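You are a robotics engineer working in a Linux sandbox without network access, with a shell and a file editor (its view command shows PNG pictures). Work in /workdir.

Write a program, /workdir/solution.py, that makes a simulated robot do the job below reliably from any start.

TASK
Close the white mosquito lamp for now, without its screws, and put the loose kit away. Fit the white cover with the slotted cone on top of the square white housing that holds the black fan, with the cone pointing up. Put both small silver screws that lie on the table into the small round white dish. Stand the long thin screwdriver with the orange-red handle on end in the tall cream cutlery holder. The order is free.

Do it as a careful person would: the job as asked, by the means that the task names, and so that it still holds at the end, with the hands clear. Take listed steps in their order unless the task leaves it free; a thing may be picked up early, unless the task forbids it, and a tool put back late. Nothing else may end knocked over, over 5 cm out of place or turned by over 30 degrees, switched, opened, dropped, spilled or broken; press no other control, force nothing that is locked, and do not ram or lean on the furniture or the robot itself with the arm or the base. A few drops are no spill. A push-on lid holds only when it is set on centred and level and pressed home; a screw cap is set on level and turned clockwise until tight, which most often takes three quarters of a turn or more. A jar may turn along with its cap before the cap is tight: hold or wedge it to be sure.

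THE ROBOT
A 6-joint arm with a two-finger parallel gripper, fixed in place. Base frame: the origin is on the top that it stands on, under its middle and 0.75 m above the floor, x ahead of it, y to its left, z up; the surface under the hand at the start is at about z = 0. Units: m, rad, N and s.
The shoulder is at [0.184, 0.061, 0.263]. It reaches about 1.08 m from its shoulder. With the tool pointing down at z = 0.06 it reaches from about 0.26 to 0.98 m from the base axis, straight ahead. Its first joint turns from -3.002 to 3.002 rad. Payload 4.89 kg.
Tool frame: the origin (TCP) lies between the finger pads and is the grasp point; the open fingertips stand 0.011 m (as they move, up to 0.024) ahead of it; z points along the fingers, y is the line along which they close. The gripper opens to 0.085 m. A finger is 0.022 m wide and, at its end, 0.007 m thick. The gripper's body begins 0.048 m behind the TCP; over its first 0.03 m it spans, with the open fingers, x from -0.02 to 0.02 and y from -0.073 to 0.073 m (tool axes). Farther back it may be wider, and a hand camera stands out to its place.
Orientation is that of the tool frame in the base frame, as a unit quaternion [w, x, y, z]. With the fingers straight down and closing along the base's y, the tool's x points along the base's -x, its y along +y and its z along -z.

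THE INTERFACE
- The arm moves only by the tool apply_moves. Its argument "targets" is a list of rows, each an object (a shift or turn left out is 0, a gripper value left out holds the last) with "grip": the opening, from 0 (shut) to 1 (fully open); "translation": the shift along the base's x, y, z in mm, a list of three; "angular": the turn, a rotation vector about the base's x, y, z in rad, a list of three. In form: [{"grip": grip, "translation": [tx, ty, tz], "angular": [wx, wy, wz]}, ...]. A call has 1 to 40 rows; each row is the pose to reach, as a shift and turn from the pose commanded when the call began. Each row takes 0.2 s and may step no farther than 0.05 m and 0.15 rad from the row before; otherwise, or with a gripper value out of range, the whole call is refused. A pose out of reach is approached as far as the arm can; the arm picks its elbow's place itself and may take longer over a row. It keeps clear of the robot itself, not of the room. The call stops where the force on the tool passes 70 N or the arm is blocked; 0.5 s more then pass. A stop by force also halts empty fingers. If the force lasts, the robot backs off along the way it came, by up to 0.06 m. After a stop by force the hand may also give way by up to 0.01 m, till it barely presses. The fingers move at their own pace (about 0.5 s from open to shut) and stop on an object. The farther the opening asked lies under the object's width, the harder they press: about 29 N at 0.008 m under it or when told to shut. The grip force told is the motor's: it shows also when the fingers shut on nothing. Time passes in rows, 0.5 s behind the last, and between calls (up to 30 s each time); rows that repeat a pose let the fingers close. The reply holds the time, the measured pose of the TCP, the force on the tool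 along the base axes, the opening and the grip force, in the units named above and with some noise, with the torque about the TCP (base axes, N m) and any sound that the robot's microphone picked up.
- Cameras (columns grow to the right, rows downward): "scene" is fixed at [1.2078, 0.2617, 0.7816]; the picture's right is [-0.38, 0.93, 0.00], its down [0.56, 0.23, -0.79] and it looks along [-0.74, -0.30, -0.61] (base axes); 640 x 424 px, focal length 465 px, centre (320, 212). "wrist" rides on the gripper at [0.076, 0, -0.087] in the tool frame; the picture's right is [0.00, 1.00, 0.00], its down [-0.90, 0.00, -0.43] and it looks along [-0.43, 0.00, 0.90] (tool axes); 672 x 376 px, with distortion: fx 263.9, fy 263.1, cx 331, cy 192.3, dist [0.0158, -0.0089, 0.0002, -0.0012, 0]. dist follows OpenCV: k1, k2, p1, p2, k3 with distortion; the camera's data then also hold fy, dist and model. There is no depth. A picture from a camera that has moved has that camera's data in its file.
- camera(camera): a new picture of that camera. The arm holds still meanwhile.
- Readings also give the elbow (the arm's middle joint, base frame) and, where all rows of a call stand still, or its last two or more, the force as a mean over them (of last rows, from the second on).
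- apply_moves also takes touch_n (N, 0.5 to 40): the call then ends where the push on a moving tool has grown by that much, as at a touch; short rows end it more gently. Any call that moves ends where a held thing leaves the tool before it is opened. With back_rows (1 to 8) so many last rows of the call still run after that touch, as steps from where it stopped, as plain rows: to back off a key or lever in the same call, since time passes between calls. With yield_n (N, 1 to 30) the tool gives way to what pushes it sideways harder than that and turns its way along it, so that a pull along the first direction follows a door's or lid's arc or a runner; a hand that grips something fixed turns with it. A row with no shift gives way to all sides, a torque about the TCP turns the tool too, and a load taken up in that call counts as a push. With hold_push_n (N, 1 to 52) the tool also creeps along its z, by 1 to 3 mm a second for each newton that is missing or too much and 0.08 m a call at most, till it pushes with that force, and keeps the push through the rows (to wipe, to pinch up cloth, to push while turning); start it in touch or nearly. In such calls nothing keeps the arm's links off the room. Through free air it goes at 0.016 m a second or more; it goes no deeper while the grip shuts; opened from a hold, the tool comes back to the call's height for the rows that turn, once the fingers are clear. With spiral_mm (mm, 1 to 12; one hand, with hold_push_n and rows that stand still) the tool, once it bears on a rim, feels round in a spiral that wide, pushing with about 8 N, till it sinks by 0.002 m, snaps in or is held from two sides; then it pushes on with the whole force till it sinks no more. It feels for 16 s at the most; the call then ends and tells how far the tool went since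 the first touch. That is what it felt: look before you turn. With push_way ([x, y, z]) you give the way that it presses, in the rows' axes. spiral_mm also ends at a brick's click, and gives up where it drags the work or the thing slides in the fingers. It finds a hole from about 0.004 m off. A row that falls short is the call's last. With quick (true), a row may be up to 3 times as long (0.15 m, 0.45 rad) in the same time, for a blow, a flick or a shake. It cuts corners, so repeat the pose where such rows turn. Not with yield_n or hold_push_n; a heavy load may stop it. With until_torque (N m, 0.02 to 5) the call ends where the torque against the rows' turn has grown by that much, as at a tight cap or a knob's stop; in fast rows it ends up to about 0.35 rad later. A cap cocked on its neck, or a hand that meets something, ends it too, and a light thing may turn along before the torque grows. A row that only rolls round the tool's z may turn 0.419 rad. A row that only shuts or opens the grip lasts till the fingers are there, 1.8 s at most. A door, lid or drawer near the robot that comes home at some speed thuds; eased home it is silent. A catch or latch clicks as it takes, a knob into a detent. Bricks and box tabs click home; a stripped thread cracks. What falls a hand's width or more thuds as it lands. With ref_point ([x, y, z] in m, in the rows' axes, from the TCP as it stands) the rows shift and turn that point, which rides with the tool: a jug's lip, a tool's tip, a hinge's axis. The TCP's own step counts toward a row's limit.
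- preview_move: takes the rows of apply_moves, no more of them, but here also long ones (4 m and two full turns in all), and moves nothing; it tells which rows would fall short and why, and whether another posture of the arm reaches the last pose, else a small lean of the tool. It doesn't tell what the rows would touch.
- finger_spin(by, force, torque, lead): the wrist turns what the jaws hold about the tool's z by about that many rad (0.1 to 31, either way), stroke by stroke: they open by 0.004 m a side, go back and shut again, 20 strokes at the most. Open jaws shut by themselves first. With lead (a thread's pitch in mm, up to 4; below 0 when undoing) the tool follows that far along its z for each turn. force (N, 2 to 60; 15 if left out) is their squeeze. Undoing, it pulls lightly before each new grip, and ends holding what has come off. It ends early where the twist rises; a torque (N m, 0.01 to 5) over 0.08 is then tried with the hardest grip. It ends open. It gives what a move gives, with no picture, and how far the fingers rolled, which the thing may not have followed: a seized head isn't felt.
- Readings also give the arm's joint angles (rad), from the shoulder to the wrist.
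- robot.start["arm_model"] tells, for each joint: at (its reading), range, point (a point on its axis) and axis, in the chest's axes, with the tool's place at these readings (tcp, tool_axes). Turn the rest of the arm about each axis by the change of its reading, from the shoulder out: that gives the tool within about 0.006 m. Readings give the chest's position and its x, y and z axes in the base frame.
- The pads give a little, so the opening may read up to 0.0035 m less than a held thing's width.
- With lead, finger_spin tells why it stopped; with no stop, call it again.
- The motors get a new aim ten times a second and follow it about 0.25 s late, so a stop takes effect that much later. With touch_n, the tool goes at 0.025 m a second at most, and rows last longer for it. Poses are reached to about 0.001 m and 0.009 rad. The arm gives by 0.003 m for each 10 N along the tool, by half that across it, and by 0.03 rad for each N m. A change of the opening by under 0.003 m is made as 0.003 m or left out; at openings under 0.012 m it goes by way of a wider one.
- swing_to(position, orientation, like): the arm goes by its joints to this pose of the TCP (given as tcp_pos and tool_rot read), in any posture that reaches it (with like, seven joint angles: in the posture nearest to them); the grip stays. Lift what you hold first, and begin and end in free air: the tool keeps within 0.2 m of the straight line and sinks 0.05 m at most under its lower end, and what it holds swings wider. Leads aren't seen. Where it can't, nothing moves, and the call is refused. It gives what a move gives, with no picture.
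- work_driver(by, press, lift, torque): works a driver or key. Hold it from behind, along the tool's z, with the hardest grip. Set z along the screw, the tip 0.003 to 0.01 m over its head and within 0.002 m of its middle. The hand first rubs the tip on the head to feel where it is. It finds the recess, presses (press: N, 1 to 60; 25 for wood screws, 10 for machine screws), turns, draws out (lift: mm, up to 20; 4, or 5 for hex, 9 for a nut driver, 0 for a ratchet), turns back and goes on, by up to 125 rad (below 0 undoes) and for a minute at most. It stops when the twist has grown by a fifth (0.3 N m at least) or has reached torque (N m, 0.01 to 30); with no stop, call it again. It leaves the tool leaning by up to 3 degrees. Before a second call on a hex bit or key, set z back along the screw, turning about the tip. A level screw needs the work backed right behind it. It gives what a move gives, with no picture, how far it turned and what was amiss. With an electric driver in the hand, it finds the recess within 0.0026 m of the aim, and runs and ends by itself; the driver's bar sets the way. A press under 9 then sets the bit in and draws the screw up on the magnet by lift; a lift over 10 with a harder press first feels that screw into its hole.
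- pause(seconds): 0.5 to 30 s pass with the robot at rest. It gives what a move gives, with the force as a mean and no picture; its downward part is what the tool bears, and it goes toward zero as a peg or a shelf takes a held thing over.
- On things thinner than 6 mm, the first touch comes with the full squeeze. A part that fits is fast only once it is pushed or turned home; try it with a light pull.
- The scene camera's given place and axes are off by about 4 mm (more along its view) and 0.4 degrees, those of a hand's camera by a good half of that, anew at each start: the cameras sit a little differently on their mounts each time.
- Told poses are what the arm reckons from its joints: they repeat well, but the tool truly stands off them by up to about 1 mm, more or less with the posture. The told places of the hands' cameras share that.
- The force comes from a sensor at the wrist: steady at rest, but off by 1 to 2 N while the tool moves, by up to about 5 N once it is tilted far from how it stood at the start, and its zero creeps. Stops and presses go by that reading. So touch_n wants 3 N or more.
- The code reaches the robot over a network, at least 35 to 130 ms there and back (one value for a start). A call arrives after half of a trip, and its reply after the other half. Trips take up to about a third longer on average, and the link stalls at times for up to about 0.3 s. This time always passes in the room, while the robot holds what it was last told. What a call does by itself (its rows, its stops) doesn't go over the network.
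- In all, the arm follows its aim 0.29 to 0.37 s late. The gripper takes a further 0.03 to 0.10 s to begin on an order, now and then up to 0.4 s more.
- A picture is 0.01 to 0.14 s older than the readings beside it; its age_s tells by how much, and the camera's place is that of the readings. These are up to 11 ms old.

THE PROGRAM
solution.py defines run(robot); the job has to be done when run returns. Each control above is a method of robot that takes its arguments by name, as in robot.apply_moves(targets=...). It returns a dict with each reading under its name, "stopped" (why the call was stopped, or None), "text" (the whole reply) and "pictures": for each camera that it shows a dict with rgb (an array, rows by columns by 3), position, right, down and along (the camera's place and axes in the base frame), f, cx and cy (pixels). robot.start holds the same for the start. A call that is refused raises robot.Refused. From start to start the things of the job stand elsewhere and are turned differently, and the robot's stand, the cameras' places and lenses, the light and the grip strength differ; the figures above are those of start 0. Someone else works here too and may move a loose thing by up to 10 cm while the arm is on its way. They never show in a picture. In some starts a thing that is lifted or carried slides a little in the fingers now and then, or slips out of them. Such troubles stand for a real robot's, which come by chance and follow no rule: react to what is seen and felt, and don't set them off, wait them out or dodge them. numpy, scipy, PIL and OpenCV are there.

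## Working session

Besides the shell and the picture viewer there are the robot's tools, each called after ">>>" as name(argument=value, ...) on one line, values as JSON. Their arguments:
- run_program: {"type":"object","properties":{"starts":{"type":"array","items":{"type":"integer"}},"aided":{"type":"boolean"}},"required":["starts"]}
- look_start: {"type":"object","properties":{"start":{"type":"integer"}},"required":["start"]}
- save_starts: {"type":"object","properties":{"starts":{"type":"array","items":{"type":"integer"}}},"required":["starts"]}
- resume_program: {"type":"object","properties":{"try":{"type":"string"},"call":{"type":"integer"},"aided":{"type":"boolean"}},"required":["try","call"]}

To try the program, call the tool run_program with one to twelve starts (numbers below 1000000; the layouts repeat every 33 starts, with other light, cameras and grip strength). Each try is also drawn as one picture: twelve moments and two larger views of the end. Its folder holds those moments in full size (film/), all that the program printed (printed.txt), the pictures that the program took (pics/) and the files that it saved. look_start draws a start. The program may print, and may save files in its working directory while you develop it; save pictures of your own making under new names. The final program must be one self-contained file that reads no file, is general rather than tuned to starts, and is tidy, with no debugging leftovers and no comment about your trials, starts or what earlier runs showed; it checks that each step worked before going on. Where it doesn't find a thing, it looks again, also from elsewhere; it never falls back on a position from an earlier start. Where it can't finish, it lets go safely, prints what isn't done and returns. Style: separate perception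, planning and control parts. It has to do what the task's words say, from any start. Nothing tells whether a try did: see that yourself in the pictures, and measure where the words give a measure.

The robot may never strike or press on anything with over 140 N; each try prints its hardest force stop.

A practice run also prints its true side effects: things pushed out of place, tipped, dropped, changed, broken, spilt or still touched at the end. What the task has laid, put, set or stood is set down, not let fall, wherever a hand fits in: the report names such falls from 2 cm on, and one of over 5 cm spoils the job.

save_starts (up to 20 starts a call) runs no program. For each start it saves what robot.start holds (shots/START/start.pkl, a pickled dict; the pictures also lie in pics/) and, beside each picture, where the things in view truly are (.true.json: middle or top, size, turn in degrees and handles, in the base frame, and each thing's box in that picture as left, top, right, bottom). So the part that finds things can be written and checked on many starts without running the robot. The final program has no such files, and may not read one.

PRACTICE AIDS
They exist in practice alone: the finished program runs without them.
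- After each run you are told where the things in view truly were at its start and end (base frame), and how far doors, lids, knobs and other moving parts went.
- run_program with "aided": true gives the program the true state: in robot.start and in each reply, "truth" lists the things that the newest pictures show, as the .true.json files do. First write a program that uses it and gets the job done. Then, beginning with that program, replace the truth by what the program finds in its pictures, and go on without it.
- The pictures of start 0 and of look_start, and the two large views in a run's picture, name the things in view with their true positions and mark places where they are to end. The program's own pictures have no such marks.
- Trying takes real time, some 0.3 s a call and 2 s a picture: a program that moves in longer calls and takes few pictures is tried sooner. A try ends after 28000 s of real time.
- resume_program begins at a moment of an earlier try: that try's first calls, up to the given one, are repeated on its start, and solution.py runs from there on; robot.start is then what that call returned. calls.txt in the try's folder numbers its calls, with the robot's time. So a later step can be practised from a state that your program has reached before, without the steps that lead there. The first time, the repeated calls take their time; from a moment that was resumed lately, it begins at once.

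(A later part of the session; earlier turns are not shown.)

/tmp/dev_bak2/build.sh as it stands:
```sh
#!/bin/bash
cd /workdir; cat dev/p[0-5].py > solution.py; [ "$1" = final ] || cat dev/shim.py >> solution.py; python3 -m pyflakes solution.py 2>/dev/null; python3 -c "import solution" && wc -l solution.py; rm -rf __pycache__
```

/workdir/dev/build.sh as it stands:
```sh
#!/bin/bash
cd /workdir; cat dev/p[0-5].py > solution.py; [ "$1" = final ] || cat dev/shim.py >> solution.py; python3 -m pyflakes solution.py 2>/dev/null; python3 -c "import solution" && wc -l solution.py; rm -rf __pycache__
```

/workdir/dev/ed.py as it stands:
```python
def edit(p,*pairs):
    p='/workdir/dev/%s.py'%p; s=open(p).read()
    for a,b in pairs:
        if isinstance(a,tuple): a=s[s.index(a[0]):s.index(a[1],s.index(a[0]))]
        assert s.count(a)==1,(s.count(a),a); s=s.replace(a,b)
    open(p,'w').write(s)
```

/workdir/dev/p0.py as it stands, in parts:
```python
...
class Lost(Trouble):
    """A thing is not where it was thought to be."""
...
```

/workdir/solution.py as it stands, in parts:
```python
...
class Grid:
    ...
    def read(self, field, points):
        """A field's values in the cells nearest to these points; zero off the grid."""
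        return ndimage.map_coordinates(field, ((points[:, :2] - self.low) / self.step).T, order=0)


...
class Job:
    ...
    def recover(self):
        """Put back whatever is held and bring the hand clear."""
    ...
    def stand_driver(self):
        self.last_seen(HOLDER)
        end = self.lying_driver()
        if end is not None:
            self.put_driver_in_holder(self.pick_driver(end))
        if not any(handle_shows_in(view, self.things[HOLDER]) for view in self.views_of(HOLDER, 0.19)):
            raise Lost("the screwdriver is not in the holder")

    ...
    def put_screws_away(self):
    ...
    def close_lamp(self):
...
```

```bash
cd /workdir && sed -n 420,500p dev/p5.py; cat dev/p4.py
```

```text
        check_place()

    def look_at_held_cover(self, held):
        """A view with the cover left out, and the cover's present pose in the hand."""
        view = self.arm.look()
        held = track_held_cover(view, held, self.arm.width)
        if held is None:
            raise Lost("the cover is not seen in the hand")
        view.blank(view.tool.compose(held).to_base(COVER.points(24)[0]))
        return view, held

    def seat_cover(self, held, yaw):
        """Bring the held cover over the housing and press it home."""
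        del self.things[COVER]
        for _ in range(4):
            self.go(poses_beside(seat_pose(self.things[HOUSING], held, yaw)))
            view, held = self.look_at_held_cover(held)
            if not self.find(HOUSING, [view], Grid.around(self.things[HOUSING].position, 0.12, 0.002)):
                raise Lost("the housing is not seen beside the cover")
            self.go([seat_pose(self.things[HOUSING], held, yaw).shifted(HOVER * UP)])
            _, held = self.look_at_held_cover(held)
            seat = seat_pose(self.things[HOUSING], held, yaw)
            if self.press_home(seat):
                self.things[COVER] = seat.compose(held)
                return
            self.arm.move(self.arm.pose.shifted(HOVER * UP))
        raise Lost("the cover does not snap on")

    def press_home(self, seat):
        """Press the held cover on and try it with a light pull. Gives whether it holds."""
        self.arm.move(seat.shifted(0.018 * UP))
        hanging = self.arm.weight()
        self.arm.feel(seat.shifted(-0.01 * UP), 12.0, 0.02)
        if self.arm.catch_sound != "snap":
            self.arm.feel_for_fit()
        self.arm.move(self.arm.pose.shifted(0.005 * UP))
        if not self.cover_is_fast(hanging):
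            return False
        self.arm.feel(self.arm.pose.shifted(-0.01 * UP), 6.0, 0.02)
        return True

    def cover_is_fast(self, weight_alone):
        """Whether the housing hangs on the lifted cover. Unless a snap was heard, that must weigh clearly."""
        return self.arm.weight() - weight_alone > (0.9 if self.arm.catch_sound == "snap" else 1.5)

    # The whole

    def attempt(self, step):
        """Try a step until it checks out, surveying anew when something is lost. Gives the last trouble, or None."""
        last = None
        for _ in range(ATTEMPTS):
            try:
                if self.room is None or isinstance(last, Lost):
                    self.survey()
                step()
                return None
            except Trouble as trouble:
                last = trouble
                print(f"  {trouble}")
                self.recover()
        return last

    def withdraw(self):
        try:
            self.arm.move(self.arm.pose.at_height(max(self.arm.pose.position[2], CLUTTER_CEILING + 0.05)))
        except Trouble as trouble:
            print(f"The hand could not withdraw: {trouble}")


def run(robot):
    job = Job(robot)
    for name, step in (("stand the screwdriver in the cutlery holder", job.stand_driver),
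                       ("put both screws into the dish", job.put_screws_away),
                       ("fit the cover on the housing", job.close_lamp)):
        trouble = job.attempt(step)
        print(f"Done: {name}" if trouble is None else f"NOT done: {name} ({trouble})")
    job.withdraw()


# ----------------------------------------------------------------------------------------------
# Planning
# ----------------------------------------------------------------------------------------------

CLUTTER_CEILING = 0.25
WANTED_CLEARANCE = 0.03
NO_LOAD = np.zeros((0, 4))


def place_balls(vectors, balls):
    """The balls' middles in the base frame, for each of the tool's pose vectors."""
    axes = Rotation.from_euler("ZYX", vectors[:, 3:]).as_matrix()
    return np.einsum("pij,bj->pbi", axes, balls[:, :3]) + vectors[:, None, :3]


def interpolate(waypoints, step, angle_step):
    """Pose vectors along straight legs, without the first waypoint."""
    legs = []
    for start, end in zip(waypoints, waypoints[1:]):
        change = np.asarray(end) - start
        count = max(np.linalg.norm(change[:3]) / step, np.linalg.norm(change[3:]) / angle_step, 1)
        legs.append(np.linspace(start, end, int(np.ceil(count)) + 1)[1:])
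    return legs


class Room:
    """What the arm has to mind: the table, the clutter on it, the job's things and its own reach."""

    def __init__(self, shoulder, grid, views, things):
        self.shoulder, self.grid, self.things = shoulder, grid, things
        self.table_margin = ndimage.distance_transform_edt(find_table(views, grid)) * grid.step
        self.heights = carve_heights(views, grid, CLUTTER_CEILING * (self.table_margin > 2 * grid.step))
        self.distances = None

    def update(self, views, driver=None):
        """Take from the clutter what the job's things account for, and what these views show to be free."""
        plane = self.grid.points(0.0)
        for outline, pose in self.things.items():
            self.heights[outline.distance(pose.to_local(plane)) < outline.blur] = 0
        if driver is not None:
            local = driver.to_local(plane)
            self.heights[(np.abs(local[..., 0] + DRIVER_HANDLE / 2) < 0.04) & (np.abs(local[..., 1]) < 0.016)] = 0
        self.heights = carve_heights(views, self.grid, self.heights)
        is_free = np.arange(0, CLUTTER_CEILING + 2 * WANTED_CLEARANCE, self.grid.step) >= self.obstacles()[..., None]
        self.distances = (ndimage.distance_transform_edt(is_free) - 0.5) * self.grid.step

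    def obstacles(self):
        """The clutter's heights without cords, and without the small blind spots at the table's edge."""
        patches, _ = ndimage.label(self.heights > CLUTTER_CEILING - self.grid.step)
        is_blind = (patches > 0) & (np.bincount(patches.ravel())[patches] * self.grid.step ** 2 < 0.003)
        heights = np.where(is_blind, 0.01, self.heights)
        return heights * ((heights > 0.022) | (ndimage.grey_opening(heights, (3, 3)) > 0.006))

    def could_hold(self, outline, pose):
        """Whether a thing could stand here: on the table, not amid clutter and not inside another thing."""
        points, normals = outline.points(32)
        ring = pose.to_base(points + normals * (outline.blur + 0.005))
        is_taken = any(other is not outline and other.distance(place.to_local(pose.position)) < 0.02
                       for other, place in self.things.items())
        return (self.look_up(self.table_margin, ring).any() and np.mean(self.look_up(self.heights, ring) > 0.03) < 0.45
                and not (is_taken and pose.position[2] < outline.height + 0.01))

    def look_up(self, field, points):
        cells = (points - np.r_[self.grid.low, 0]) / self.grid.step
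        return ndimage.map_coordinates(field, np.moveaxis(cells, -1, 0)[:field.ndim], order=1, mode="nearest")

    def free_around(self, points, ignore=()):
        """The distance from points to the nearest thing on the table."""
        free = self.look_up(self.distances, points)
        for outline, pose in self.things.items():
            if outline not in ignore:
                local = pose.to_local(points)
                beyond = np.stack([outline.distance(local) - 0.002, local[..., 2] + outline.height - outline.top])
                free = np.minimum(free, np.linalg.norm(np.maximum(beyond, 0), axis=0) + np.minimum(beyond.max(axis=0), 0))
        return free

    def is_open_table(self, point):
        return self.look_up(self.table_margin, point[None])[0] > 0.008 and self.free_around(point[None])[0] > 0.003

    def clearance(self, vectors, balls, ignore=()):
        return (self.free_around(place_balls(vectors, balls), ignore) - balls[:, 3]).min(axis=1)

    def can_reach(self, vectors):
        """Whether the arm reaches the poses with some stretch and some roll of the wrist to spare."""
        back = Rotation.from_euler("ZYX", vectors[:, 3:]).apply(UP)
        wrist = vectors[:, :3] + WRIST_BACK * back - self.shoulder
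        radius = np.maximum(np.linalg.norm(wrist[:, :2], axis=1), WRIST_ASIDE)
        bearing = np.arctan2(wrist[:, 1], wrist[:, 0]) - np.arcsin(WRIST_ASIDE / radius)
        left = np.c_[-np.sin(bearing), np.cos(bearing), np.zeros(len(bearing))]
        ahead = np.cross(left, back)
        ahead /= np.linalg.norm(ahead, axis=1, keepdims=True)
        stretch = np.linalg.norm(wrist - WRIST_ASIDE * left - WRIST_AHEAD * ahead, axis=1)
        return ((0.25 < stretch) & (stretch < 0.8) & (np.abs(vectors[:, 3]) < 3.0)
                & (np.abs(bearing - vectors[:, 3]) < 2.8))

    def crowding(self, pose, balls, ignore=()):
        """A cost for how close the hand comes to things at a pose; infinite where it can't be."""
        vectors = pose.vector[None]
        clearance = self.clearance(vectors, balls, ignore)[0]
        if clearance < -0.004 or not self.can_reach(vectors)[0]:
            return np.inf
        return 2 * (max(WANTED_CLEARANCE - clearance, 0) / WANTED_CLEARANCE) ** 2


def cheapest(options, what):
    """The best of (cost, choice) pairs."""
    cost, choice = min(options, key=lambda option: option[0], default=(np.inf, None))
    if not np.isfinite(cost):
        raise Lost(f"there is no room to {what}")
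    return choice


def route_options(start, goal):
    """Routes by way of two points: raised, set aside, and with the turn made early or late."""
    change = goal - start
    aside = heading(np.arctan2(change[1], change[0]) + np.pi / 2)[:2]
    for rise, offset, travel, turned in product(
            (0, 0.02, 0.05, 0.09, 0.14, 0.2, 0.3), (0, 0.03, -0.03, 0.06, -0.06, 0.1, -0.1),
            ((0, 1), (0.25, 0.75), (0, 0.5), (0.5, 1)), ((0, 1), (0, 0), (1, 1), (0.5, 1))):
        height = max(start[2], goal[2]) + rise
        if height < 0.5 or rise == 0:
            yield np.array([start] + [np.r_[start[:2] + far * change[:2] + offset * aside, height,
                                            start[3:] + share * change[3:]]
                                      for far, share in zip(travel, turned)] + [goal])


def plan_route(room, start, goals, opening, load=NO_LOAD):
    """The waypoints of a short, clear route to one of the goals. A load is kept low and over the table."""
    balls = np.vstack([hand_balls(opening), load])

    def rough_cost(route):
        legs = np.diff(route, axis=0)
        lengths = np.hypot(np.linalg.norm(legs[:, :3], axis=1), 0.06 * np.linalg.norm(legs[:, 3:], axis=1))
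        return lengths @ (1 + (8 if len(load) else 0) * (route[1:, 2] + route[:-1, 2]) / 2)

    def hazard(route):
        vectors = np.vstack(interpolate(route, 0.01, 0.08))
        clearance = room.clearance(vectors, balls)
        least = min(0.003, room.clearance(route[[0, -1]], balls).min() - 0.002)
        lowest = (place_balls(vectors, balls)[..., 2] - balls[:, 3]).min(axis=1)
        if clearance.min() < least or lowest.min() < 0.005 or not room.can_reach(vectors[len(vectors) // 10:]).all():
            return np.inf
        cost = 60 * np.sum(np.maximum(WANTED_CLEARANCE - clearance, 0) ** 2)
        if len(load):
            margin = room.look_up(room.table_margin, place_balls(vectors, load).mean(axis=1))
            cost += 6 * np.sum(np.maximum(0.08 - margin, 0) ** 2)
        return cost

    routes = [route for goal in goals if np.isfinite(room.crowding(goal, balls))
              for route in route_options(start.vector, goal.vector)]
    costs = [rough_cost(route) for route in routes]
    best = (np.inf, None)
    for index in np.argsort(costs, kind="stable"):
        if costs[index] >= best[0]:
            break
        best = min(best, (costs[index] + hazard(routes[index]), routes[index]), key=lambda option: option[0])
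    return cheapest([best], "move there")


def plan_viewpoint(room, target, height, yaw, balls):
    """A tool pose from which the camera looks steeply down on a point, clear of the fingers."""
    options = []
    for stretch, change in product((1, 1.25, 1.6, 2, 2.6), np.arange(-7, 8) * 0.4):
        facing = wrap(yaw + change)
        camera = target + (UP - 0.22 * heading(facing)) * height * stretch
        pose = Pose(camera - turn(facing) @ CAMERA_PLACE, facing)
        sight = room.free_around(np.linspace(target + 0.3 * (camera - target), camera, 12)).min()
        options.append((room.crowding(pose, balls) + 0.3 * abs(change) + 1.5 * (stretch - 1) + (sight < 0.005), pose))
    return cheapest(options, "look")


def survey_poses(shoulder, again):
    """Tool poses from which the camera sees all the table within reach, well above all on it."""
    bearings = np.linspace(-0.88, 0.88, 5) if again % 2 else np.linspace(-0.69, 0.69, 4)
    rows = [(0.42, 0.0, bearings), (0.6, 0.6, bearings[::-1])]
    return [Pose(shoulder * [1, 1, 0] + radius * heading(bearing) + (0.43 if again % 2 else 0.45) * UP
                 - turn(bearing, pitch) @ CAMERA_PLACE, bearing, pitch)
            for radius, pitch, row in rows for bearing in row]


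SCREW_OPENING = 0.017
DRIVER_OPENING = 0.03
COVER_OPENING = 0.054


def plan_screw_grasp(room, screw, is_bare, tried):
    """Fingertips on bare table either side of the screw; shifted, skewed or leaning only where room is short."""
    balls, options = hand_balls(SCREW_OPENING), []
    tips = np.array([0, 0, -fingertip_reach(SCREW_OPENING)])
    pads = Grid((-PAD_HALF_WIDTH, 0), (PAD_HALF_WIDTH, 0.007), 0.001).points(0.0) + [0, SCREW_OPENING / 2, 0]
    pads = np.vstack([pads, -pads])
    for flip, skew, roll, along, aside in product((0, np.pi), (0, 0.2, -0.2, 0.4, -0.4), (0, 0.12, -0.12),
                                                  (0, 0.006, -0.006, 0.011, -0.011), (0, 0.0045, -0.0045)):
        spot = Pose(screw.to_base([along, aside, 0]) * [1, 1, 0], wrap(screw.yaw + flip + skew))
        pose = replace(spot, roll=roll).shifted(0.016 * abs(roll) * UP - turn(spot.yaw, 0, roll) @ tips)
        repeats = sum(np.linalg.norm(pose.position - other.position) < 0.004 for other in tried)
        cost = 0.1 * abs(spot.yaw) + 4 * abs(skew) + 12 * abs(roll) + 100 * abs(along) + 200 * abs(aside)
        cost += 60 * max(0.98 - is_bare(spot.to_base(pads)).mean(), 0) + 3 * repeats
        options.append((room.crowding(pose, balls) + cost, pose))
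    return cheapest(options, "grip the screw")


def screw_spots(dish, taken):
    """Tool poses that lay a held screw on the dish's floor, the fingers clear of the screws that are there."""
    floor = dish.at_height(DISH_FLOOR + fingertip_reach(0)).position
    spots = [Pose(floor + side * 0.01 * heading(yaw + np.pi / 2), yaw)
             for yaw, side in product(np.arange(-7, 8) * 0.39, (1, -1))]
    if not taken:
        return spots[::3]
    others = np.vstack([screw.to_base(np.outer(np.linspace(-0.5, 0.5, 7), [SCREW_LENGTH, 0, 0])) for screw in taken])
    gaps = [(np.abs(spot.to_local(others)[:, :2]) - [0.012, 0.0145]).max(axis=1).min() for spot in spots]
    return [spots[index] for index in np.argsort(gaps)[-4:]]


def plan_driver_grasp(room, end):
    """A slanted grip on the handle's end, from which the hand can also stand the screwdriver up."""
    balls, options = hand_balls(DRIVER_OPENING), []
    for side, slant in product((1, -1), np.radians([40, 35, 30, 25])):
        yaw, pitch = wrap(end.yaw + (side < 0) * np.pi), side * slant
        corner = np.array([side * PAD_HALF_WIDTH, 0, -fingertip_reach(DRIVER_OPENING)])
        pose = Pose(end.to_base([-0.018, 0, 0]) - turn(yaw, pitch) @ corner, yaw, pitch)
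        if room.can_reach(pose.shifted(0.06 * UP).vector[None])[0]:
            options.append((room.crowding(pose, balls) - slant + (side < 0), pose))
    return cheapest(options, "grip the screwdriver")


def driver_balls(held):
    """The balls of a screwdriver whose handle's end has this pose in the hand."""
    along = np.linspace(0.006, DRIVER_LENGTH - 0.003, 14)
    return np.c_[held.to_base(np.outer(-along, [1, 0, 0])), np.where(along < DRIVER_HANDLE, 0.009, 0.003)]


def plan_driver_stand(room, holder, held):
    """The tool pose that stands the screwdriver on the holder's floor, its handle leaning to a wall."""
    lean, tip = np.radians(9), held.to_base([-DRIVER_LENGTH, 0, 0])
    axis = held.axes[:, 0]
    side, options = np.sign(axis[0]), []
    pitch = side * lean - np.arctan2(axis[0], axis[2])
    for yaw in wrap(holder.yaw + np.array([0, np.pi])):
        foot = holder.at_height(HOLDER_FLOOR).position + side * 0.006 * heading(yaw)
        pose = Pose(foot - turn(yaw, pitch) @ tip, yaw, pitch)
        if room.can_reach(pose.shifted(HOLDER.top * UP).vector[None])[0]:
            options.append((room.crowding(pose, hand_balls(DRIVER_OPENING), ignore=[HOLDER]), pose))
    return cheapest(options, "stand the screwdriver up")


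def cover_balls(held):
    """The balls of a cover that has this pose in the hand."""
    points, normals = COVER.points(20)
    points = np.vstack([points - 0.004 * normals, points / 2]) - 0.004 * UP
    return np.c_[held.to_base(points), np.full(len(points), 0.004)]


def seat_pose(housing, held, near_yaw):
    """The tool pose that seats a held cover with its holes over the housing's posts."""
    yaw = housing.yaw + np.pi * np.round((near_yaw + held.yaw - housing.yaw) / np.pi)
    return Pose(housing.at_height(COVER_SEATED).position, yaw).compose(held.relate(Pose(np.zeros(3))))


def poses_beside(seat):
    """Poses from which the camera sees the housing next to the held cover."""
    return [seat.shifted(0.03 * UP + side * 0.135 * heading(seat.yaw + np.pi / 2)) for side in (-1, 1)]


def plan_tuck(room, housing, lead):
    """Two poses between which the shut fingers, just over the rim, push a stray lead inside."""
    rim = min(HOUSING.points(72)[0], key=lambda point: np.linalg.norm(point - lead))
    outward, options = rim / np.linalg.norm(rim), []
    way = housing.yaw + np.arctan2(rim[1], rim[0])
    for side, skew in product((1, -1), (0, 0.3, -0.3)):
        ends = [Pose(housing.to_base(rim + out * outward + (0.002 + fingertip_reach(0)) * UP),
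                     wrap(way + side * np.pi / 2 + skew)) for out in (0.028, -0.02)]
        crowding = sum(room.crowding(pose, hand_balls(0.0), ignore=[HOUSING]) for pose in ends)
        options.append((crowding + 0.1 * abs(ends[0].yaw) + 2 * abs(skew), ends))
    return cheapest(options, "tuck the lead in")


def plan_cover_grasp(room, cover, housing):
    """A grip on the knob from above, and the tool's yaw at which the cover is then to be seated."""
    knob = cover.to_base([0, 0, COVER.top - COVER.height + 0.0172])
    balls, options = hand_balls(COVER_OPENING), []
    for yaw in np.arange(-14, 15) * 0.2:
        grasp = Pose(knob, yaw)
        held, cost = grasp.relate(cover), room.crowding(grasp, balls, ignore=[COVER])
        loaded = np.vstack([hand_balls(KNOB_WIDTH), cover_balls(held)])
        for seat in (seat_pose(housing, held, near) for near in (-np.pi / 2, np.pi / 2)):
            beside = min(room.crowding(pose, loaded, ignore=[COVER])
                         + 3 * np.linalg.norm(pose.position - knob)
                         + 15 * max(0.08 - room.look_up(room.table_margin, pose.position[None])[0], 0)
                         for pose in poses_beside(seat))
            options.append((cost + beside + room.crowding(seat, balls, ignore=[COVER, HOUSING])
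                            + 0.1 * abs(yaw - seat.yaw) + 0.05 * abs(yaw), (grasp, seat.yaw)))
    return cheapest(options, "grip the cover")
```

```bash
cd /workdir && cat dev/p1.py dev/p2.py dev/p3.py
```

```text
# ----------------------------------------------------------------------------------------------
# Perception
# ----------------------------------------------------------------------------------------------

class View:
    """One picture of the wrist camera. The mount's error (shift, turn) is shared by all views."""

    def __init__(self, reply, picture, mount):
        self.mount = mount
        self.tool = Pose.of_tool(reply)
        self.told_centre = np.array(picture["position"], float)
        self.told_axes = Rotation.from_matrix(
            np.column_stack([picture["right"], picture["down"], picture["along"]])).as_matrix()
        self.lens = np.array([[picture["f"], 0, picture["cx"]], [0, picture["fy"], picture["cy"]], [0, 0, 1]])
        self.distortion = np.array(picture["dist"], float)
        rgb = picture["rgb"].astype(np.float32)
        red, green, self.blue = cv2.split(rgb)
        self.grey = (red + green + self.blue) / 3
        self.paleness = (self.blue + 1) / (3 * self.grey + 3)
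        self.redness = (red - green) / (3 * self.grey + 30)
        self.clear = np.ones(rgb.shape[:2], np.uint8)
        for side in (-1, 1):
            for corners in finger_corners(reply["width"], side):
                self.blank(self.tool.to_base(corners))

    @property
    def centre(self):
        return self.told_centre + self.told_axes @ self.mount[:3]

    @property
    def axes(self):
        return self.told_axes @ Rotation.from_rotvec(self.mount[3:]).as_matrix()

    def blank(self, corners):
        """Leave out what the hull of these points hides."""
        hull = cv2.convexHull(np.round(self.project(corners)).astype(np.int32))
        cv2.fillConvexPoly(self.clear, hull, 0)
        cv2.polylines(self.clear, [hull], True, 0, 8)

    def project(self, points):
        local = (points - self.centre) @ self.axes
        depth = np.maximum(local[..., 2], 1e-3)
        x, y = np.clip(local[..., 0] / depth, -2, 2), np.clip(local[..., 1] / depth, -2, 2)
        k1, k2, p1, p2, k3 = self.distortion
        r = np.minimum(x * x + y * y, 3)
        gain = 1 + r * (k1 + r * (k2 + r * k3))
        u = x * gain + 2 * p1 * x * y + p2 * (r + 2 * x * x)
        v = y * gain + 2 * p2 * x * y + p1 * (r + 2 * y * y)
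        return np.stack([u, v], -1) * self.lens.diagonal()[:2] + self.lens[:2, 2]

    def sights(self, points):
        """Lines of sight to points, in the camera's own axes."""
        return (points - self.centre) @ self.axes

    def meet(self, sights, plane):
        """Where lines of sight meet the x-y plane of a pose, in that pose's axes."""
        origin, rays = plane.to_local(self.centre), sights @ self.axes.T @ plane.axes
        return origin - rays * origin[2] / rays[:, 2:]

    def pixel_size(self, point):
        return np.linalg.norm(point - self.centre) / self.lens[0, 0]

    def is_steep(self, points):
        """Whether points are seen from well above."""
        rays = self.centre - points
        return rays[..., 2] > 0.55 * np.linalg.norm(rays, axis=-1)

    def from_above(self, points, image):
        """Like sample, but only where the points are seen steeply."""
        return np.where(self.is_steep(points), self.sample(points, image), np.float32(np.nan))

    def sample(self, points, image):
        """The image's values at a two-dimensional array of points; NaN where they aren't seen."""
        u, v = np.moveaxis(self.project(points).astype(np.float32), -1, 0).copy()
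        values = cv2.remap(image, u, v, cv2.INTER_CUBIC, borderMode=cv2.BORDER_REPLICATE)
        values[cv2.remap(self.clear, u, v, cv2.INTER_NEAREST) == 0] = np.nan
        return values


class Grid:
    """A level raster of points; rows run along the base's x and columns along its y."""

    def __init__(self, low, high, step):
        self.low, self.step = np.array(low[:2], float), step
        self.shape = tuple(np.ceil((np.array(high[:2]) - self.low) / step).astype(int) + 1)

    @classmethod
    def around(cls, point, radius, step):
        return cls(point[:2] - radius, point[:2] + radius, step)

    def points(self, z):
        x, y = np.indices(self.shape) * self.step + self.low[:, None, None]
        return np.stack([x, y, np.full(self.shape, z)], -1)

    def place(self, cell, z):
        return np.r_[self.low + np.asarray(cell) * self.step, z]

    def read(self, field, points):
        """A field's values in the cells nearest to these points; zero off the grid."""
        return ndimage.map_coordinates(field, ((points[:, :2] - self.low) / self.step).T, order=0)


def shift_image(image, offset):
    """The image as it is read at this offset in cells; NaN where that lies outside."""
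    matrix = np.array([[1, 0, -offset[1]], [0, 1, -offset[0]]], np.float32)
    return cv2.warpAffine(image, matrix, image.shape[::-1], borderValue=np.nan)


def mean_seen(layers, fill=0.0):
    """The mean over the first axis of all that isn't NaN."""
    layers = np.asarray(layers)
    count = np.isfinite(layers).sum(axis=0)
    return np.where(count > 0, np.nansum(layers, axis=0) / np.maximum(count, 1), fill).astype(np.float32)


def edge_strength(inside, on, outside, is_rim):
    """How well three readings across a line show a bright rim, or the edge of a bright plate."""
    return on - np.maximum(inside, outside) if is_rim else inside - outside


def propose_outlines(views, outline, grid, count=8):
    """Rough poses at which the views' edges follow the outline, best first."""
    plane = grid.points(outline.height)
    tops = [view.from_above(plane, np.log(view.blue + 20)) for view in views]
    ways, margin = 16, int(1.5 * max(outline.half) / grid.step)
    evidence = []
    for way in range(ways):
        across = heading(way * 2 * np.pi / ways) * 0.003 / grid.step
        strength = [edge_strength(shift_image(top, -across), top, shift_image(top, across), outline.is_rim)
                    for top in tops]
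        mean = mean_seen(np.clip(np.array(strength) / (0.1 if outline.is_rim else 0.4), 0, 1))
        evidence.append(np.pad(ndimage.maximum_filter(mean, 2), margin))

    points, normals = outline.points(48)
    yaws = outline.yaws
    scores = np.zeros((len(yaws), *grid.shape), np.float32)
    for score, yaw in zip(scores, yaws):
        cells = np.round(points @ turn(yaw).T / grid.step).astype(int) + margin
        angles = np.arctan2(normals[:, 1], normals[:, 0]) + yaw
        for (row, column, _), way in zip(cells, np.round(angles * ways / (2 * np.pi)).astype(int) % ways):
            score += evidence[way][row:row + grid.shape[0], column:column + grid.shape[1]]

    best = scores.max(axis=0)
    peaks = np.argwhere((best == ndimage.maximum_filter(best, margin)) & (best > 0.25 * len(points)))
    peaks = sorted(peaks, key=lambda cell: -best[tuple(cell)])[:count]
    return [Pose(grid.place(cell, outline.height), yaws[scores[:, cell[0], cell[1]].argmax()]) for cell in peaks]


def trace_outline(view, outline, pose, reach):
    """Seek the edge across the outline. Gives the sights to it, and the share that is in view."""
    points, normals = outline.points(120)
    points, normals = pose.to_base(points), normals @ pose.axes.T
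    step = view.pixel_size(pose.position) / 4
    gap = max(5, int(0.002 / step)) if outline.is_rim else 4
    offsets = np.arange(-int(reach / step) - gap - 1, int(reach / step) + gap + 2) * step
    profiles = view.sample(points[:, None] + normals[:, None] * offsets[:, None], view.blue)
    seen = np.isfinite(profiles).all(axis=1) & view.is_steep(points)
    points, normals, profiles = points[seen], normals[seen], profiles[seen]

    inside, on, outside = profiles[:, :-2 * gap], profiles[:, gap:-gap], profiles[:, 2 * gap:]
    strength = on - (inside + outside) / 2 if outline.is_rim else inside - outside
    rows, peak = np.arange(len(points)), strength[:, 1:-1].argmax(axis=1) + 1
    before, at, after = (strength[rows, peak + shift] for shift in (-1, 0, 1))
    contrast = edge_strength(inside, on, outside, outline.is_rim)[rows, peak] / (on[rows, peak] + 20)
    good = (contrast > (0.02 if outline.is_rim else 0.1)) & (at >= before) & (at >= after)
    offset = offsets[peak + gap] + step * (after - before) / np.maximum(2 * (2 * at - before - after), 1e-6)
    return view.sights((points + normals * offset[:, None])[good]), seen.mean()


def outline_errors(view, sights, outline, pose):
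    """How many pixels traced edge points lie off the outline."""
    return outline.distance(view.meet(sights, pose)) / view.pixel_size(pose.position)


@dataclass(frozen=True)
class Sighting:
    """A fitted pose, with the share of the outline in the best view and how much of that edges bear out."""
    pose: Pose
    view: View
    in_view: float
    support: float


# How far a fit may stray in x, y, z, yaw, pitch, roll and squeeze.
LEVEL = np.array([1.0, 1.0, 0.0, 1.0, 0.0, 0.0, 0.0])
IN_HAND = np.array([1.0, 1.0, 0.0, 1.0, 0.01, 0.01, 0.1])
PERCHED = np.array([1.0, 1.0, 0.001, 1.0, 0.0, 0.0, 0.0])


def fit_outline(views, outline, guess, freedom=LEVEL, reaches=(0.006, 0.003, 0.0015)):
    """Fit the outline to the views' edges, seeking them ever nearer to it."""
    free = freedom > 0

    def placed(change):
        values = np.r_[guess.vector, outline.squeeze]
        values[free] += change
        return replace(outline, squeeze=values[6]), Pose.from_vector(values[:6])

    def errors(change):
        off = [outline_errors(view, sights, *placed(change)) for view, (sights, _) in zip(views, traces)]
        return np.concatenate(off + [change / freedom[free]])

    best = np.zeros(free.sum())
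    for reach in reaches:
        traces = [trace_outline(view, *placed(best), max(reach, 1.5 * view.pixel_size(guess.position)))
                  for view in views]
        best = least_squares(errors, best, loss="cauchy", f_scale=0.7, x_scale="jac", max_nfev=20).x

    borne_out = [np.sum(np.abs(outline_errors(view, sights, *placed(best))) < 1.2) / 120
                 for view, (sights, _) in zip(views, traces)]
    index = int(np.argmax(borne_out))
    return Sighting(placed(best)[1], views[index], traces[index][1], borne_out[index] / max(traces[index][1], 1e-6))


def has_the_look(sighting, outline):
    """Whether the outline is white and its middle as light or dark as it should be."""
    view, (points, normals) = sighting.view, outline.points(48)
    edge = sighting.pose.to_base(points - normals * (0 if outline.is_rim else 0.003))[None]
    middle = sighting.pose.to_base(points * np.linspace(0.1, 0.5, 5)[:, None, None])
    inner = view.sample(middle, view.grey)
    if np.isnan(inner).all():
        return False
    is_dark = np.nanmedian(inner) < 0.42 * np.nanmedian(view.sample(edge, view.grey))
    return is_dark == outline.dark_middle and np.nanmedian(view.sample(edge, view.paleness)) > 0.26


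def find_outlines(views, outline, grid, freedom=LEVEL):
    """The poses on the grid at which a thing seems to be, likeliest first."""
    for guess in propose_outlines(views, outline, grid):
        joint = max((fit_outline(views, outline, replace(guess, yaw=guess.yaw + quarter), freedom)
                     for quarter in ((0, np.pi / 2) if outline.is_oblong else (0,))), key=lambda fit: fit.support)
        single = fit_outline([joint.view], outline, joint.pose, freedom)
        if single.in_view > 0.6 and single.support > 0.74 and has_the_look(single, outline):
            yield joint.pose


def is_in_place(view, outline, pose, tolerance=0.003, in_view=0.45, support=0.68):
    """Whether the view shows that the thing still has this pose."""
    sighting = fit_outline([view], outline, pose)
    return (sighting.support > support and sighting.in_view > in_view
            and np.linalg.norm(sighting.pose.position - pose.position) < tolerance)


def track_held_cover(view, held, opening):
    """The cover's exact pose in the hand if it still is near this one, else None."""
    squeezed = replace(COVER, squeeze=max(1 - opening / KNOB_WIDTH, 0), squeeze_yaw=np.pi / 2 - held.yaw)
    sighting = fit_outline([view], squeezed, view.tool.compose(held), IN_HAND)
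    return view.tool.relate(sighting.pose) if sighting.support > 0.68 and sighting.in_view > 0.3 else None


def calibrate_mount(views, found):
    """Correct the camera's mount so that all views agree on where the found outlines are."""
    mount, outlines = views[0].mount, list(found)
    spread = np.array([0.002] * 3 + [0.004] * 3)

    def apply(values):
        mount[:] = values[:6]
        return {outline: replace(found[outline].shifted([x, y, 0]), yaw=found[outline].yaw + yaw)
                for outline, (x, y, yaw) in zip(outlines, values[6:].reshape(-1, 3))}

    def errors(values):
        poses = apply(values)
        off = [outline_errors(view, sights, outline, poses[outline]) for view, outline, sights in traces]
        return np.concatenate(off + [values[:6] / spread, values[6:]])

    values = np.r_[mount, np.zeros(3 * len(outlines))]
    for reach in (0.006, 0.003, 0.002):
        poses = apply(values)
        traces = [(view, outline, trace_outline(view, outline, poses[outline], reach)[0])
                  for view in views for outline in outlines]
        values = least_squares(errors, values, loss="cauchy", f_scale=0.7, x_scale="jac", max_nfev=20).x
    return apply(values)


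def disc(diameter, step):
    size = int(diameter / step) // 2 * 2 + 1
    return cv2.getStructuringElement(cv2.MORPH_ELLIPSE, (size, size))


def wood_level(view, cue):
    """A cue's usual value on the table, whose wood makes up most of what is strongly coloured."""
    wood = (view.paleness < 0.23) & (view.grey > 50)
    return float(np.median(cue[wood] if wood.any() else cue))


def thin_marks(views, plane):
    """How much paler than the wood around them thin things are; NaN where no wood is seen around."""
    step, layers = np.linalg.norm(plane[1, 0] - plane[0, 0]), []
    wood = np.median([wood_level(view, view.paleness) for view in views])
    for view in views:
        pale = view.from_above(plane, view.paleness)
        filled = cv2.GaussianBlur(np.nan_to_num(pale, nan=0.33), (0, 0), 0.0006 / step)
        ground = cv2.morphologyEx(filled, cv2.MORPH_OPEN, disc(0.0111, step))
        is_grey = view.sample(plane, view.redness) < wood_level(view, view.redness) + 0.015
        layers.append(np.where(np.isfinite(pale) & (ground < wood + 0.075), (filled - ground) * is_grey, np.nan))
    return mean_seen(layers, fill=np.nan)


def find_screws(views, grid):
    """Poses of the screws that lie on the wood, clearest first. A pose's x runs from tip to head."""
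    plane, margin = grid.points(0.002), int(0.008 / grid.step)
    marks = thin_marks(views, plane)
    hidden, marks = np.isnan(marks), np.nan_to_num(marks)
    labels, _ = ndimage.label(marks > 0.03)
    found = []
    for label, box in enumerate(ndimage.find_objects(labels), 1):
        box = tuple(slice(max(side.start - margin, 0), side.stop + margin) for side in box)
        blob, strength = labels[box] == label, marks[box]
        peak = strength[blob].max()
        body = blob & (strength > 0.35 * peak)
        if peak < 0.05 or not 3e-5 < body.sum() * grid.step ** 2 < 2.4e-4:
            continue
        points, weights = plane[box][body], strength[body]
        centre = np.average(points, axis=0, weights=weights)
        along, across = np.linalg.svd((points - centre) * np.sqrt(weights)[:, None], full_matrices=False)[2][:2]
        run, breadth = (points - centre) @ along, np.ptp((points - centre) @ across)
        has_the_size = (0.7 < np.ptp(run) / SCREW_LENGTH < 1.25 and breadth < 0.009
                        and np.ptp(plane[box][blob] @ along) < 1.5 * SCREW_LENGTH)
        ring = (cv2.dilate(blob.astype(np.uint8), disc(0.012, grid.step)) > 0) & ~blob
        past_ends = centre + np.outer([run.min() - 0.003, run.max() + 0.003], along)
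        lies_free = hidden[box][ring].mean() < 0.2 and grid.read(~hidden, past_ends).all()
        if has_the_size and lies_free:
            along *= -np.sign(run.min() + run.max()) or 1
            found.append((peak, Pose(centre, np.arctan2(along[1], along[0]))))
    return [pose for _, pose in sorted(found, key=lambda item: -item[0])]


def line_means(image, length, step, angles):
    """For each angle, the image's mean along a line of this length through every cell."""
    half = int(length / 2 / step)
    means = []
    for angle in angles:
        kernel = np.zeros((2 * half + 1, 2 * half + 1), np.float32)
        cells = np.round(np.arange(-half, half + 1)[:, None] * heading(angle)[:2]).astype(int) + half
        kernel[cells[:, 0], cells[:, 1]] = 1
        means.append(cv2.filter2D(image, -1, kernel / kernel.sum(), borderType=cv2.BORDER_CONSTANT))
    return np.array(means)


def sample_strip(views, cue, grid, pose, height):
    """The views' mean of a cue on a grid that is given in the axes of a level pose."""
    plane = pose.at_height(0).to_base(grid.points(height))
    return mean_seen([view.from_above(plane, getattr(view, cue)) for view in views], fill=np.nan)


def follow_shaft(views, line):
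    """Centre a rough line on the thin grey mark that it follows. Gives the line and the mark's length."""
    strip = Grid((-0.15, -0.02), (0.15, 0.02), 0.001)
    plane = line.to_base(strip.points(0.005))
    core = np.nan_to_num(thin_marks(views, plane))[:, 15:26]
    ridge = ndimage.median_filter(core.max(axis=1), 5)
    runs, _ = ndimage.label(ndimage.binary_closing(ridge > 0.45 * np.median(ridge[120:180]), np.ones(5)))
    rows = np.flatnonzero((runs == runs[150]) & (runs > 0))
    if len(rows) < 20:
        return line, 0.0
    weights = core[rows] ** 2 + 1e-9
    sideways = (weights @ np.arange(-5, 6)) / weights.sum(axis=1) * strip.step
    run = strip.low[0] + rows * strip.step
    slope, offset = np.polyfit(run - run.mean(), sideways, 1, w=np.sqrt(weights.sum(axis=1)))
    return Pose(line.to_base([run.mean(), offset, 0]), line.yaw + slope), np.ptp(run)


def match_handle(views, joint):
    """Seek the orange-red handle ahead of a shaft's end. Gives how well it shows, and the handle's end."""
    strip = Grid((-0.05, -0.02), (0.08, 0.02), 0.001)
    redness = sample_strip(views, "redness", strip, joint, 0.011)
    wood = np.median([wood_level(view, view.redness) for view in views])
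    middle, handle = mean_seen(redness[:, 19:22].T, fill=wood), round(DRIVER_HANDLE / strip.step)
    start = max(range(25, 75), key=lambda row: middle[row:row + handle].mean() - middle[row - 25:row].mean())
    across = mean_seen(redness[start + 15:start + handle], fill=wood)
    score = across[15:26].mean() - max(wood, across[:5].mean(), across[-5:].mean())
    score *= np.isfinite(redness[start:start + handle, 20]).mean() > 0.6
    return score, joint.shifted(heading(joint.yaw) * (strip.low[0] + start * strip.step + DRIVER_HANDLE))


def find_driver(views, grid):
    """The end of the handle of the screwdriver that lies on the table, x away from the tip; or None."""
    marks = np.clip(np.nan_to_num(thin_marks(views, grid.points(0.005))) / 0.08, 0, 1)
    angles = np.radians(np.arange(0, 180, 3))
    scores = line_means(marks, 0.09, grid.step, angles)
    best = scores.max(axis=0)
    peaks = np.argwhere((best == ndimage.maximum_filter(best, int(0.03 / grid.step))) & (best > 0.7))
    found = [(0.025, None)]
    for row, column in peaks[np.argsort(-best[tuple(peaks.T)])][:30]:
        line, length = follow_shaft(views, Pose(grid.place((row, column), 0), angles[scores[:, row, column].argmax()]))
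        if 0.08 < length < 0.16:
            found += [match_handle(views, Pose(line.position + heading(yaw) * length / 2, yaw))
                      for yaw in (line.yaw, line.yaw + np.pi)]
    return max(found, key=lambda item: item[0])[1]


def track_driver(view, end):
    """The screwdriver's pose if it still lies about here, else None."""
    line, length = follow_shaft([view], end.shifted(-heading(end.yaw) * (DRIVER_HANDLE + 0.04)))
    score, seen = match_handle([view], line.shifted(heading(line.yaw) * length / 2))
    return seen if length > 0.05 and score > 0.025 else None


def screws_in_dish(view, dish):
    """The poses of the screws that show as bright or dark strokes on the dish's floor."""
    grid = Grid.around(dish.position, 0.05, 0.0005)
    plane = grid.points(0.006)
    grey = view.sample(plane, view.grey)
    floor = np.isfinite(grey) & (np.linalg.norm((plane - dish.position)[..., :2], axis=-1) < 0.029)
    if not floor.any():
        return []
    grey = cv2.GaussianBlur(np.nan_to_num(grey, nan=np.median(grey[floor])), (0, 0), 1.0)
    contrast = grey / cv2.medianBlur(np.clip(grey, 1, 255).astype(np.uint8), 21) - 1
    by_shadow = ndimage.binary_dilation(floor & (contrast < -0.035), disc(0.006, grid.step))
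    marks = np.minimum(np.abs(contrast), 0.1).astype(np.float32) * (floor & by_shadow)
    marks = cv2.morphologyEx(marks, cv2.MORPH_CLOSE, disc(0.003, grid.step))
    angles, screws = np.radians(np.arange(0, 180, 10)), []
    while True:
        scores = line_means(marks, 0.8 * SCREW_LENGTH, grid.step, angles)
        if scores.max() < 0.065:
            return screws
        angle, row, column = np.unravel_index(scores.argmax(), scores.shape)
        screws.append(Pose(grid.place((row, column), 0), angles[angle]))
        local = np.abs(screws[-1].to_local(plane))
        marks[(local[..., 0] < 0.75 * SCREW_LENGTH) & (local[..., 1] < 0.008)] = 0


def handle_shows_in(view, holder):
    """Whether a solid patch of orange or red shows through the holder's mouth."""
    grid = Grid.around(holder.position, 0.06, 0.001)
    plane = grid.points(holder.position[2])
    coloured = (view.sample(plane, view.redness) > 0.08) & (HOLDER.distance(holder.to_local(plane)) < -0.002)
    return ndimage.binary_opening(coloured, disc(0.007, grid.step)).sum() * grid.step ** 2 > 6e-5


def stray_lead(view, housing):
    """Where the fan's red lead lies over the housing's rim, in the housing's axes; or None."""
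    plane = Grid.around(np.zeros(3), 0.07, 0.0005).points(0.004)
    over_rim = np.abs(HOUSING.distance(plane) - 0.004) < 0.008
    red = over_rim & (view.sample(housing.to_base(plane), view.redness) > wood_level(view, view.redness) + 0.042)
    return np.median(plane[red], axis=0) if red.sum() > 20 else None


def align_with_holes(views, pose, outline):
    """Give a square's pose the quarter turn that puts its screw holes, or their posts, on its x = y diagonal."""
    def contrast(yaw):
        ring = np.array([heading(angle) for angle in np.arange(12) * np.pi / 6])
        spots = np.array([[side, side, 0] for side in (-HOLE_OFFSET, HOLE_OFFSET)])
        points = spots[:, None, None] + ring * np.array([0.0006, 0.0034])[:, None, None]
        points = replace(pose, yaw=yaw).to_base(points).reshape(4, -1, 3)
        levels = np.array([view.from_above(points, view.grey).mean(axis=1).reshape(2, 2) for view in views])
        middle, around = levels[..., 0].ravel(), levels[..., 1].ravel()
        return mean_seen((around - middle) / 255 + (around / 255 if outline.is_rim else 0))

    return replace(pose, yaw=max((pose.yaw, pose.yaw + np.pi / 2), key=contrast))


def bare_wood(views):
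    """For each view, an image that is 1 where it shows the bare table."""
    pale, red, grey = (np.median([wood_level(view, getattr(view, cue)) for view in views])
                       for cue in ("paleness", "redness", "grey"))
    masks = [(np.abs(view.paleness - pale) < 0.04) & (np.abs(view.redness - red) < 0.05) & (view.grey > 0.5 * grey)
             for view in views]
    return [cv2.erode(cv2.medianBlur(mask.astype(np.uint8), 3), np.ones((3, 3))).astype(np.float32) for mask in masks]


def bare_table_test(view):
    """A function that tells at which points on the table the view shows nothing lying."""
    mask = cv2.dilate(bare_wood([view])[0], np.ones((3, 3)))
    return lambda points: view.sample(points, mask) > 0.5


def find_table(views, grid):
    """Which cells lie on the table."""
    wood = mean_seen([view.sample(grid.points(0.0), mask) for view, mask in zip(views, bare_wood(views))])
    cells = np.argwhere(ndimage.binary_opening(wood > 0.45, np.ones((5, 5))))
    table = np.zeros(grid.shape, np.uint8)
    if len(cells):
        cv2.fillConvexPoly(table, cv2.convexHull(cells[:, ::-1].astype(np.int32)), 1)
    return table > 0


def carve_heights(views, grid, bounds):
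    """Lower the bounds on how high things stand on each cell.

    Wherever a view sees bare wood, the whole line of sight is free. Things may bulge a little.
    """
    masks, heights, standing = bare_wood(views), np.zeros(grid.shape), bounds > 0
    for layer in range(1, round(bounds.max() / grid.step) + 1):
        z = layer * grid.step
        if layer % 5 == 0:
            standing = ndimage.binary_dilation(standing)
        standing &= bounds > z - grid.step / 2
        for view, mask in zip(views, masks):
            standing &= ~(view.sample(grid.points(z), mask) > 0.5)
        heights[standing] = z
    return heights
```

```bash
cd /workdir && cp -r dev /tmp/dev_bak3 && cat dev/ed.py && python3 - <<'EOF'
import sys
sys.path.insert(0,'dev')
from ed import edit
edit('p0',("CAMERA_LEAN = 0.445\n",""))
edit('p4',("""                free = np.minimum(free, np.linalg.norm(np.maximum(beyond, 0), axis=0) + np.minimum(beyond.max(axis=0), 0))
""","""                distance = np.linalg.norm(np.maximum(beyond, 0), axis=0) + np.minimum(beyond.max(axis=0), 0)
                free = np.minimum(free, distance)
"""))
edit('p5',
("""            except Trouble as trouble:
                last = trouble
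                print(f"  {trouble}")
                self.recover()
        return last
""","""            except Trouble as trouble:
                last = trouble
            except (ValueError, cv2.error) as error:
                last = Lost(f"a picture made no sense: {error}")
            print(f"  {last}")
            self.recover()
        return last
"""),
("""    def stand_driver(self):
""","""    def stand_driver(self):
        \"\"\"Stand the screwdriver in the holder, tip down, and see that it is there.\"\"\"
"""),
("""    def put_screws_away(self):
""","""    def put_screws_away(self):
        \"\"\"Carry loose screws to the dish until it is seen to hold both.\"\"\"
"""),
("""    def close_lamp(self):
""","""    def close_lamp(self):
        \"\"\"Snap the cover onto the housing, unless it proves fast already, and see that it stays.\"\"\"
"""),
("""class Job:
""","""class Job:
    \"\"\"The three steps, and what is known of the things so far.\"\"\"

"""),
)
EOF
dev/build.sh; awk 'length>120' solution.py | head; python3 - <<'EOF'
import ast,re
src=open('/workdir/dev/p0.py').read()+''.join(open(f'/workdir/dev/p{i}.py').read() for i in range(1,6))
t=ast.parse(src)
names=set()
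for n in ast.walk(t):
    if isinstance(n,(ast.FunctionDef,ast.ClassDef)): names.add(n.name)
for n in t.body:
    if isinstance(n,ast.Assign):
        for x in n.targets:
            if isinstance(x,ast.Name): names.add(x.id)
for nm in sorted(names):
    if len(re.findall(r'\b'+re.escape(nm)+r'\b',src))<2: print('unused',nm)
EOF
```

```text
def edit(p,*pairs):
    p='/workdir/dev/%s.py'%p; s=open(p).read()
    for a,b in pairs:
        if isinstance(a,tuple): a=s[s.index(a[0]):s.index(a[1],s.index(a[0]))]
        assert s.count(a)==1,(s.count(a),a); s=s.replace(a,b)
    open(p,'w').write(s)
1520 solution.py
            e = dict(call=name, tag='/'.join(st[::-1][1:]), p=o['tcp_pos'], q=o['tool_rot'], w=o['width'], F=o['force'], t=o['time'], stopped=o['stopped'],
                     heard=o.get('heard'), mean=o.get('mean force'), truth=o.get('truth'), text=o['text'], kw={k: v for k, v in kw.items() if k != 'targets'}, n=len(kw.get('targets', [])), cpu=_time.process_time())
```

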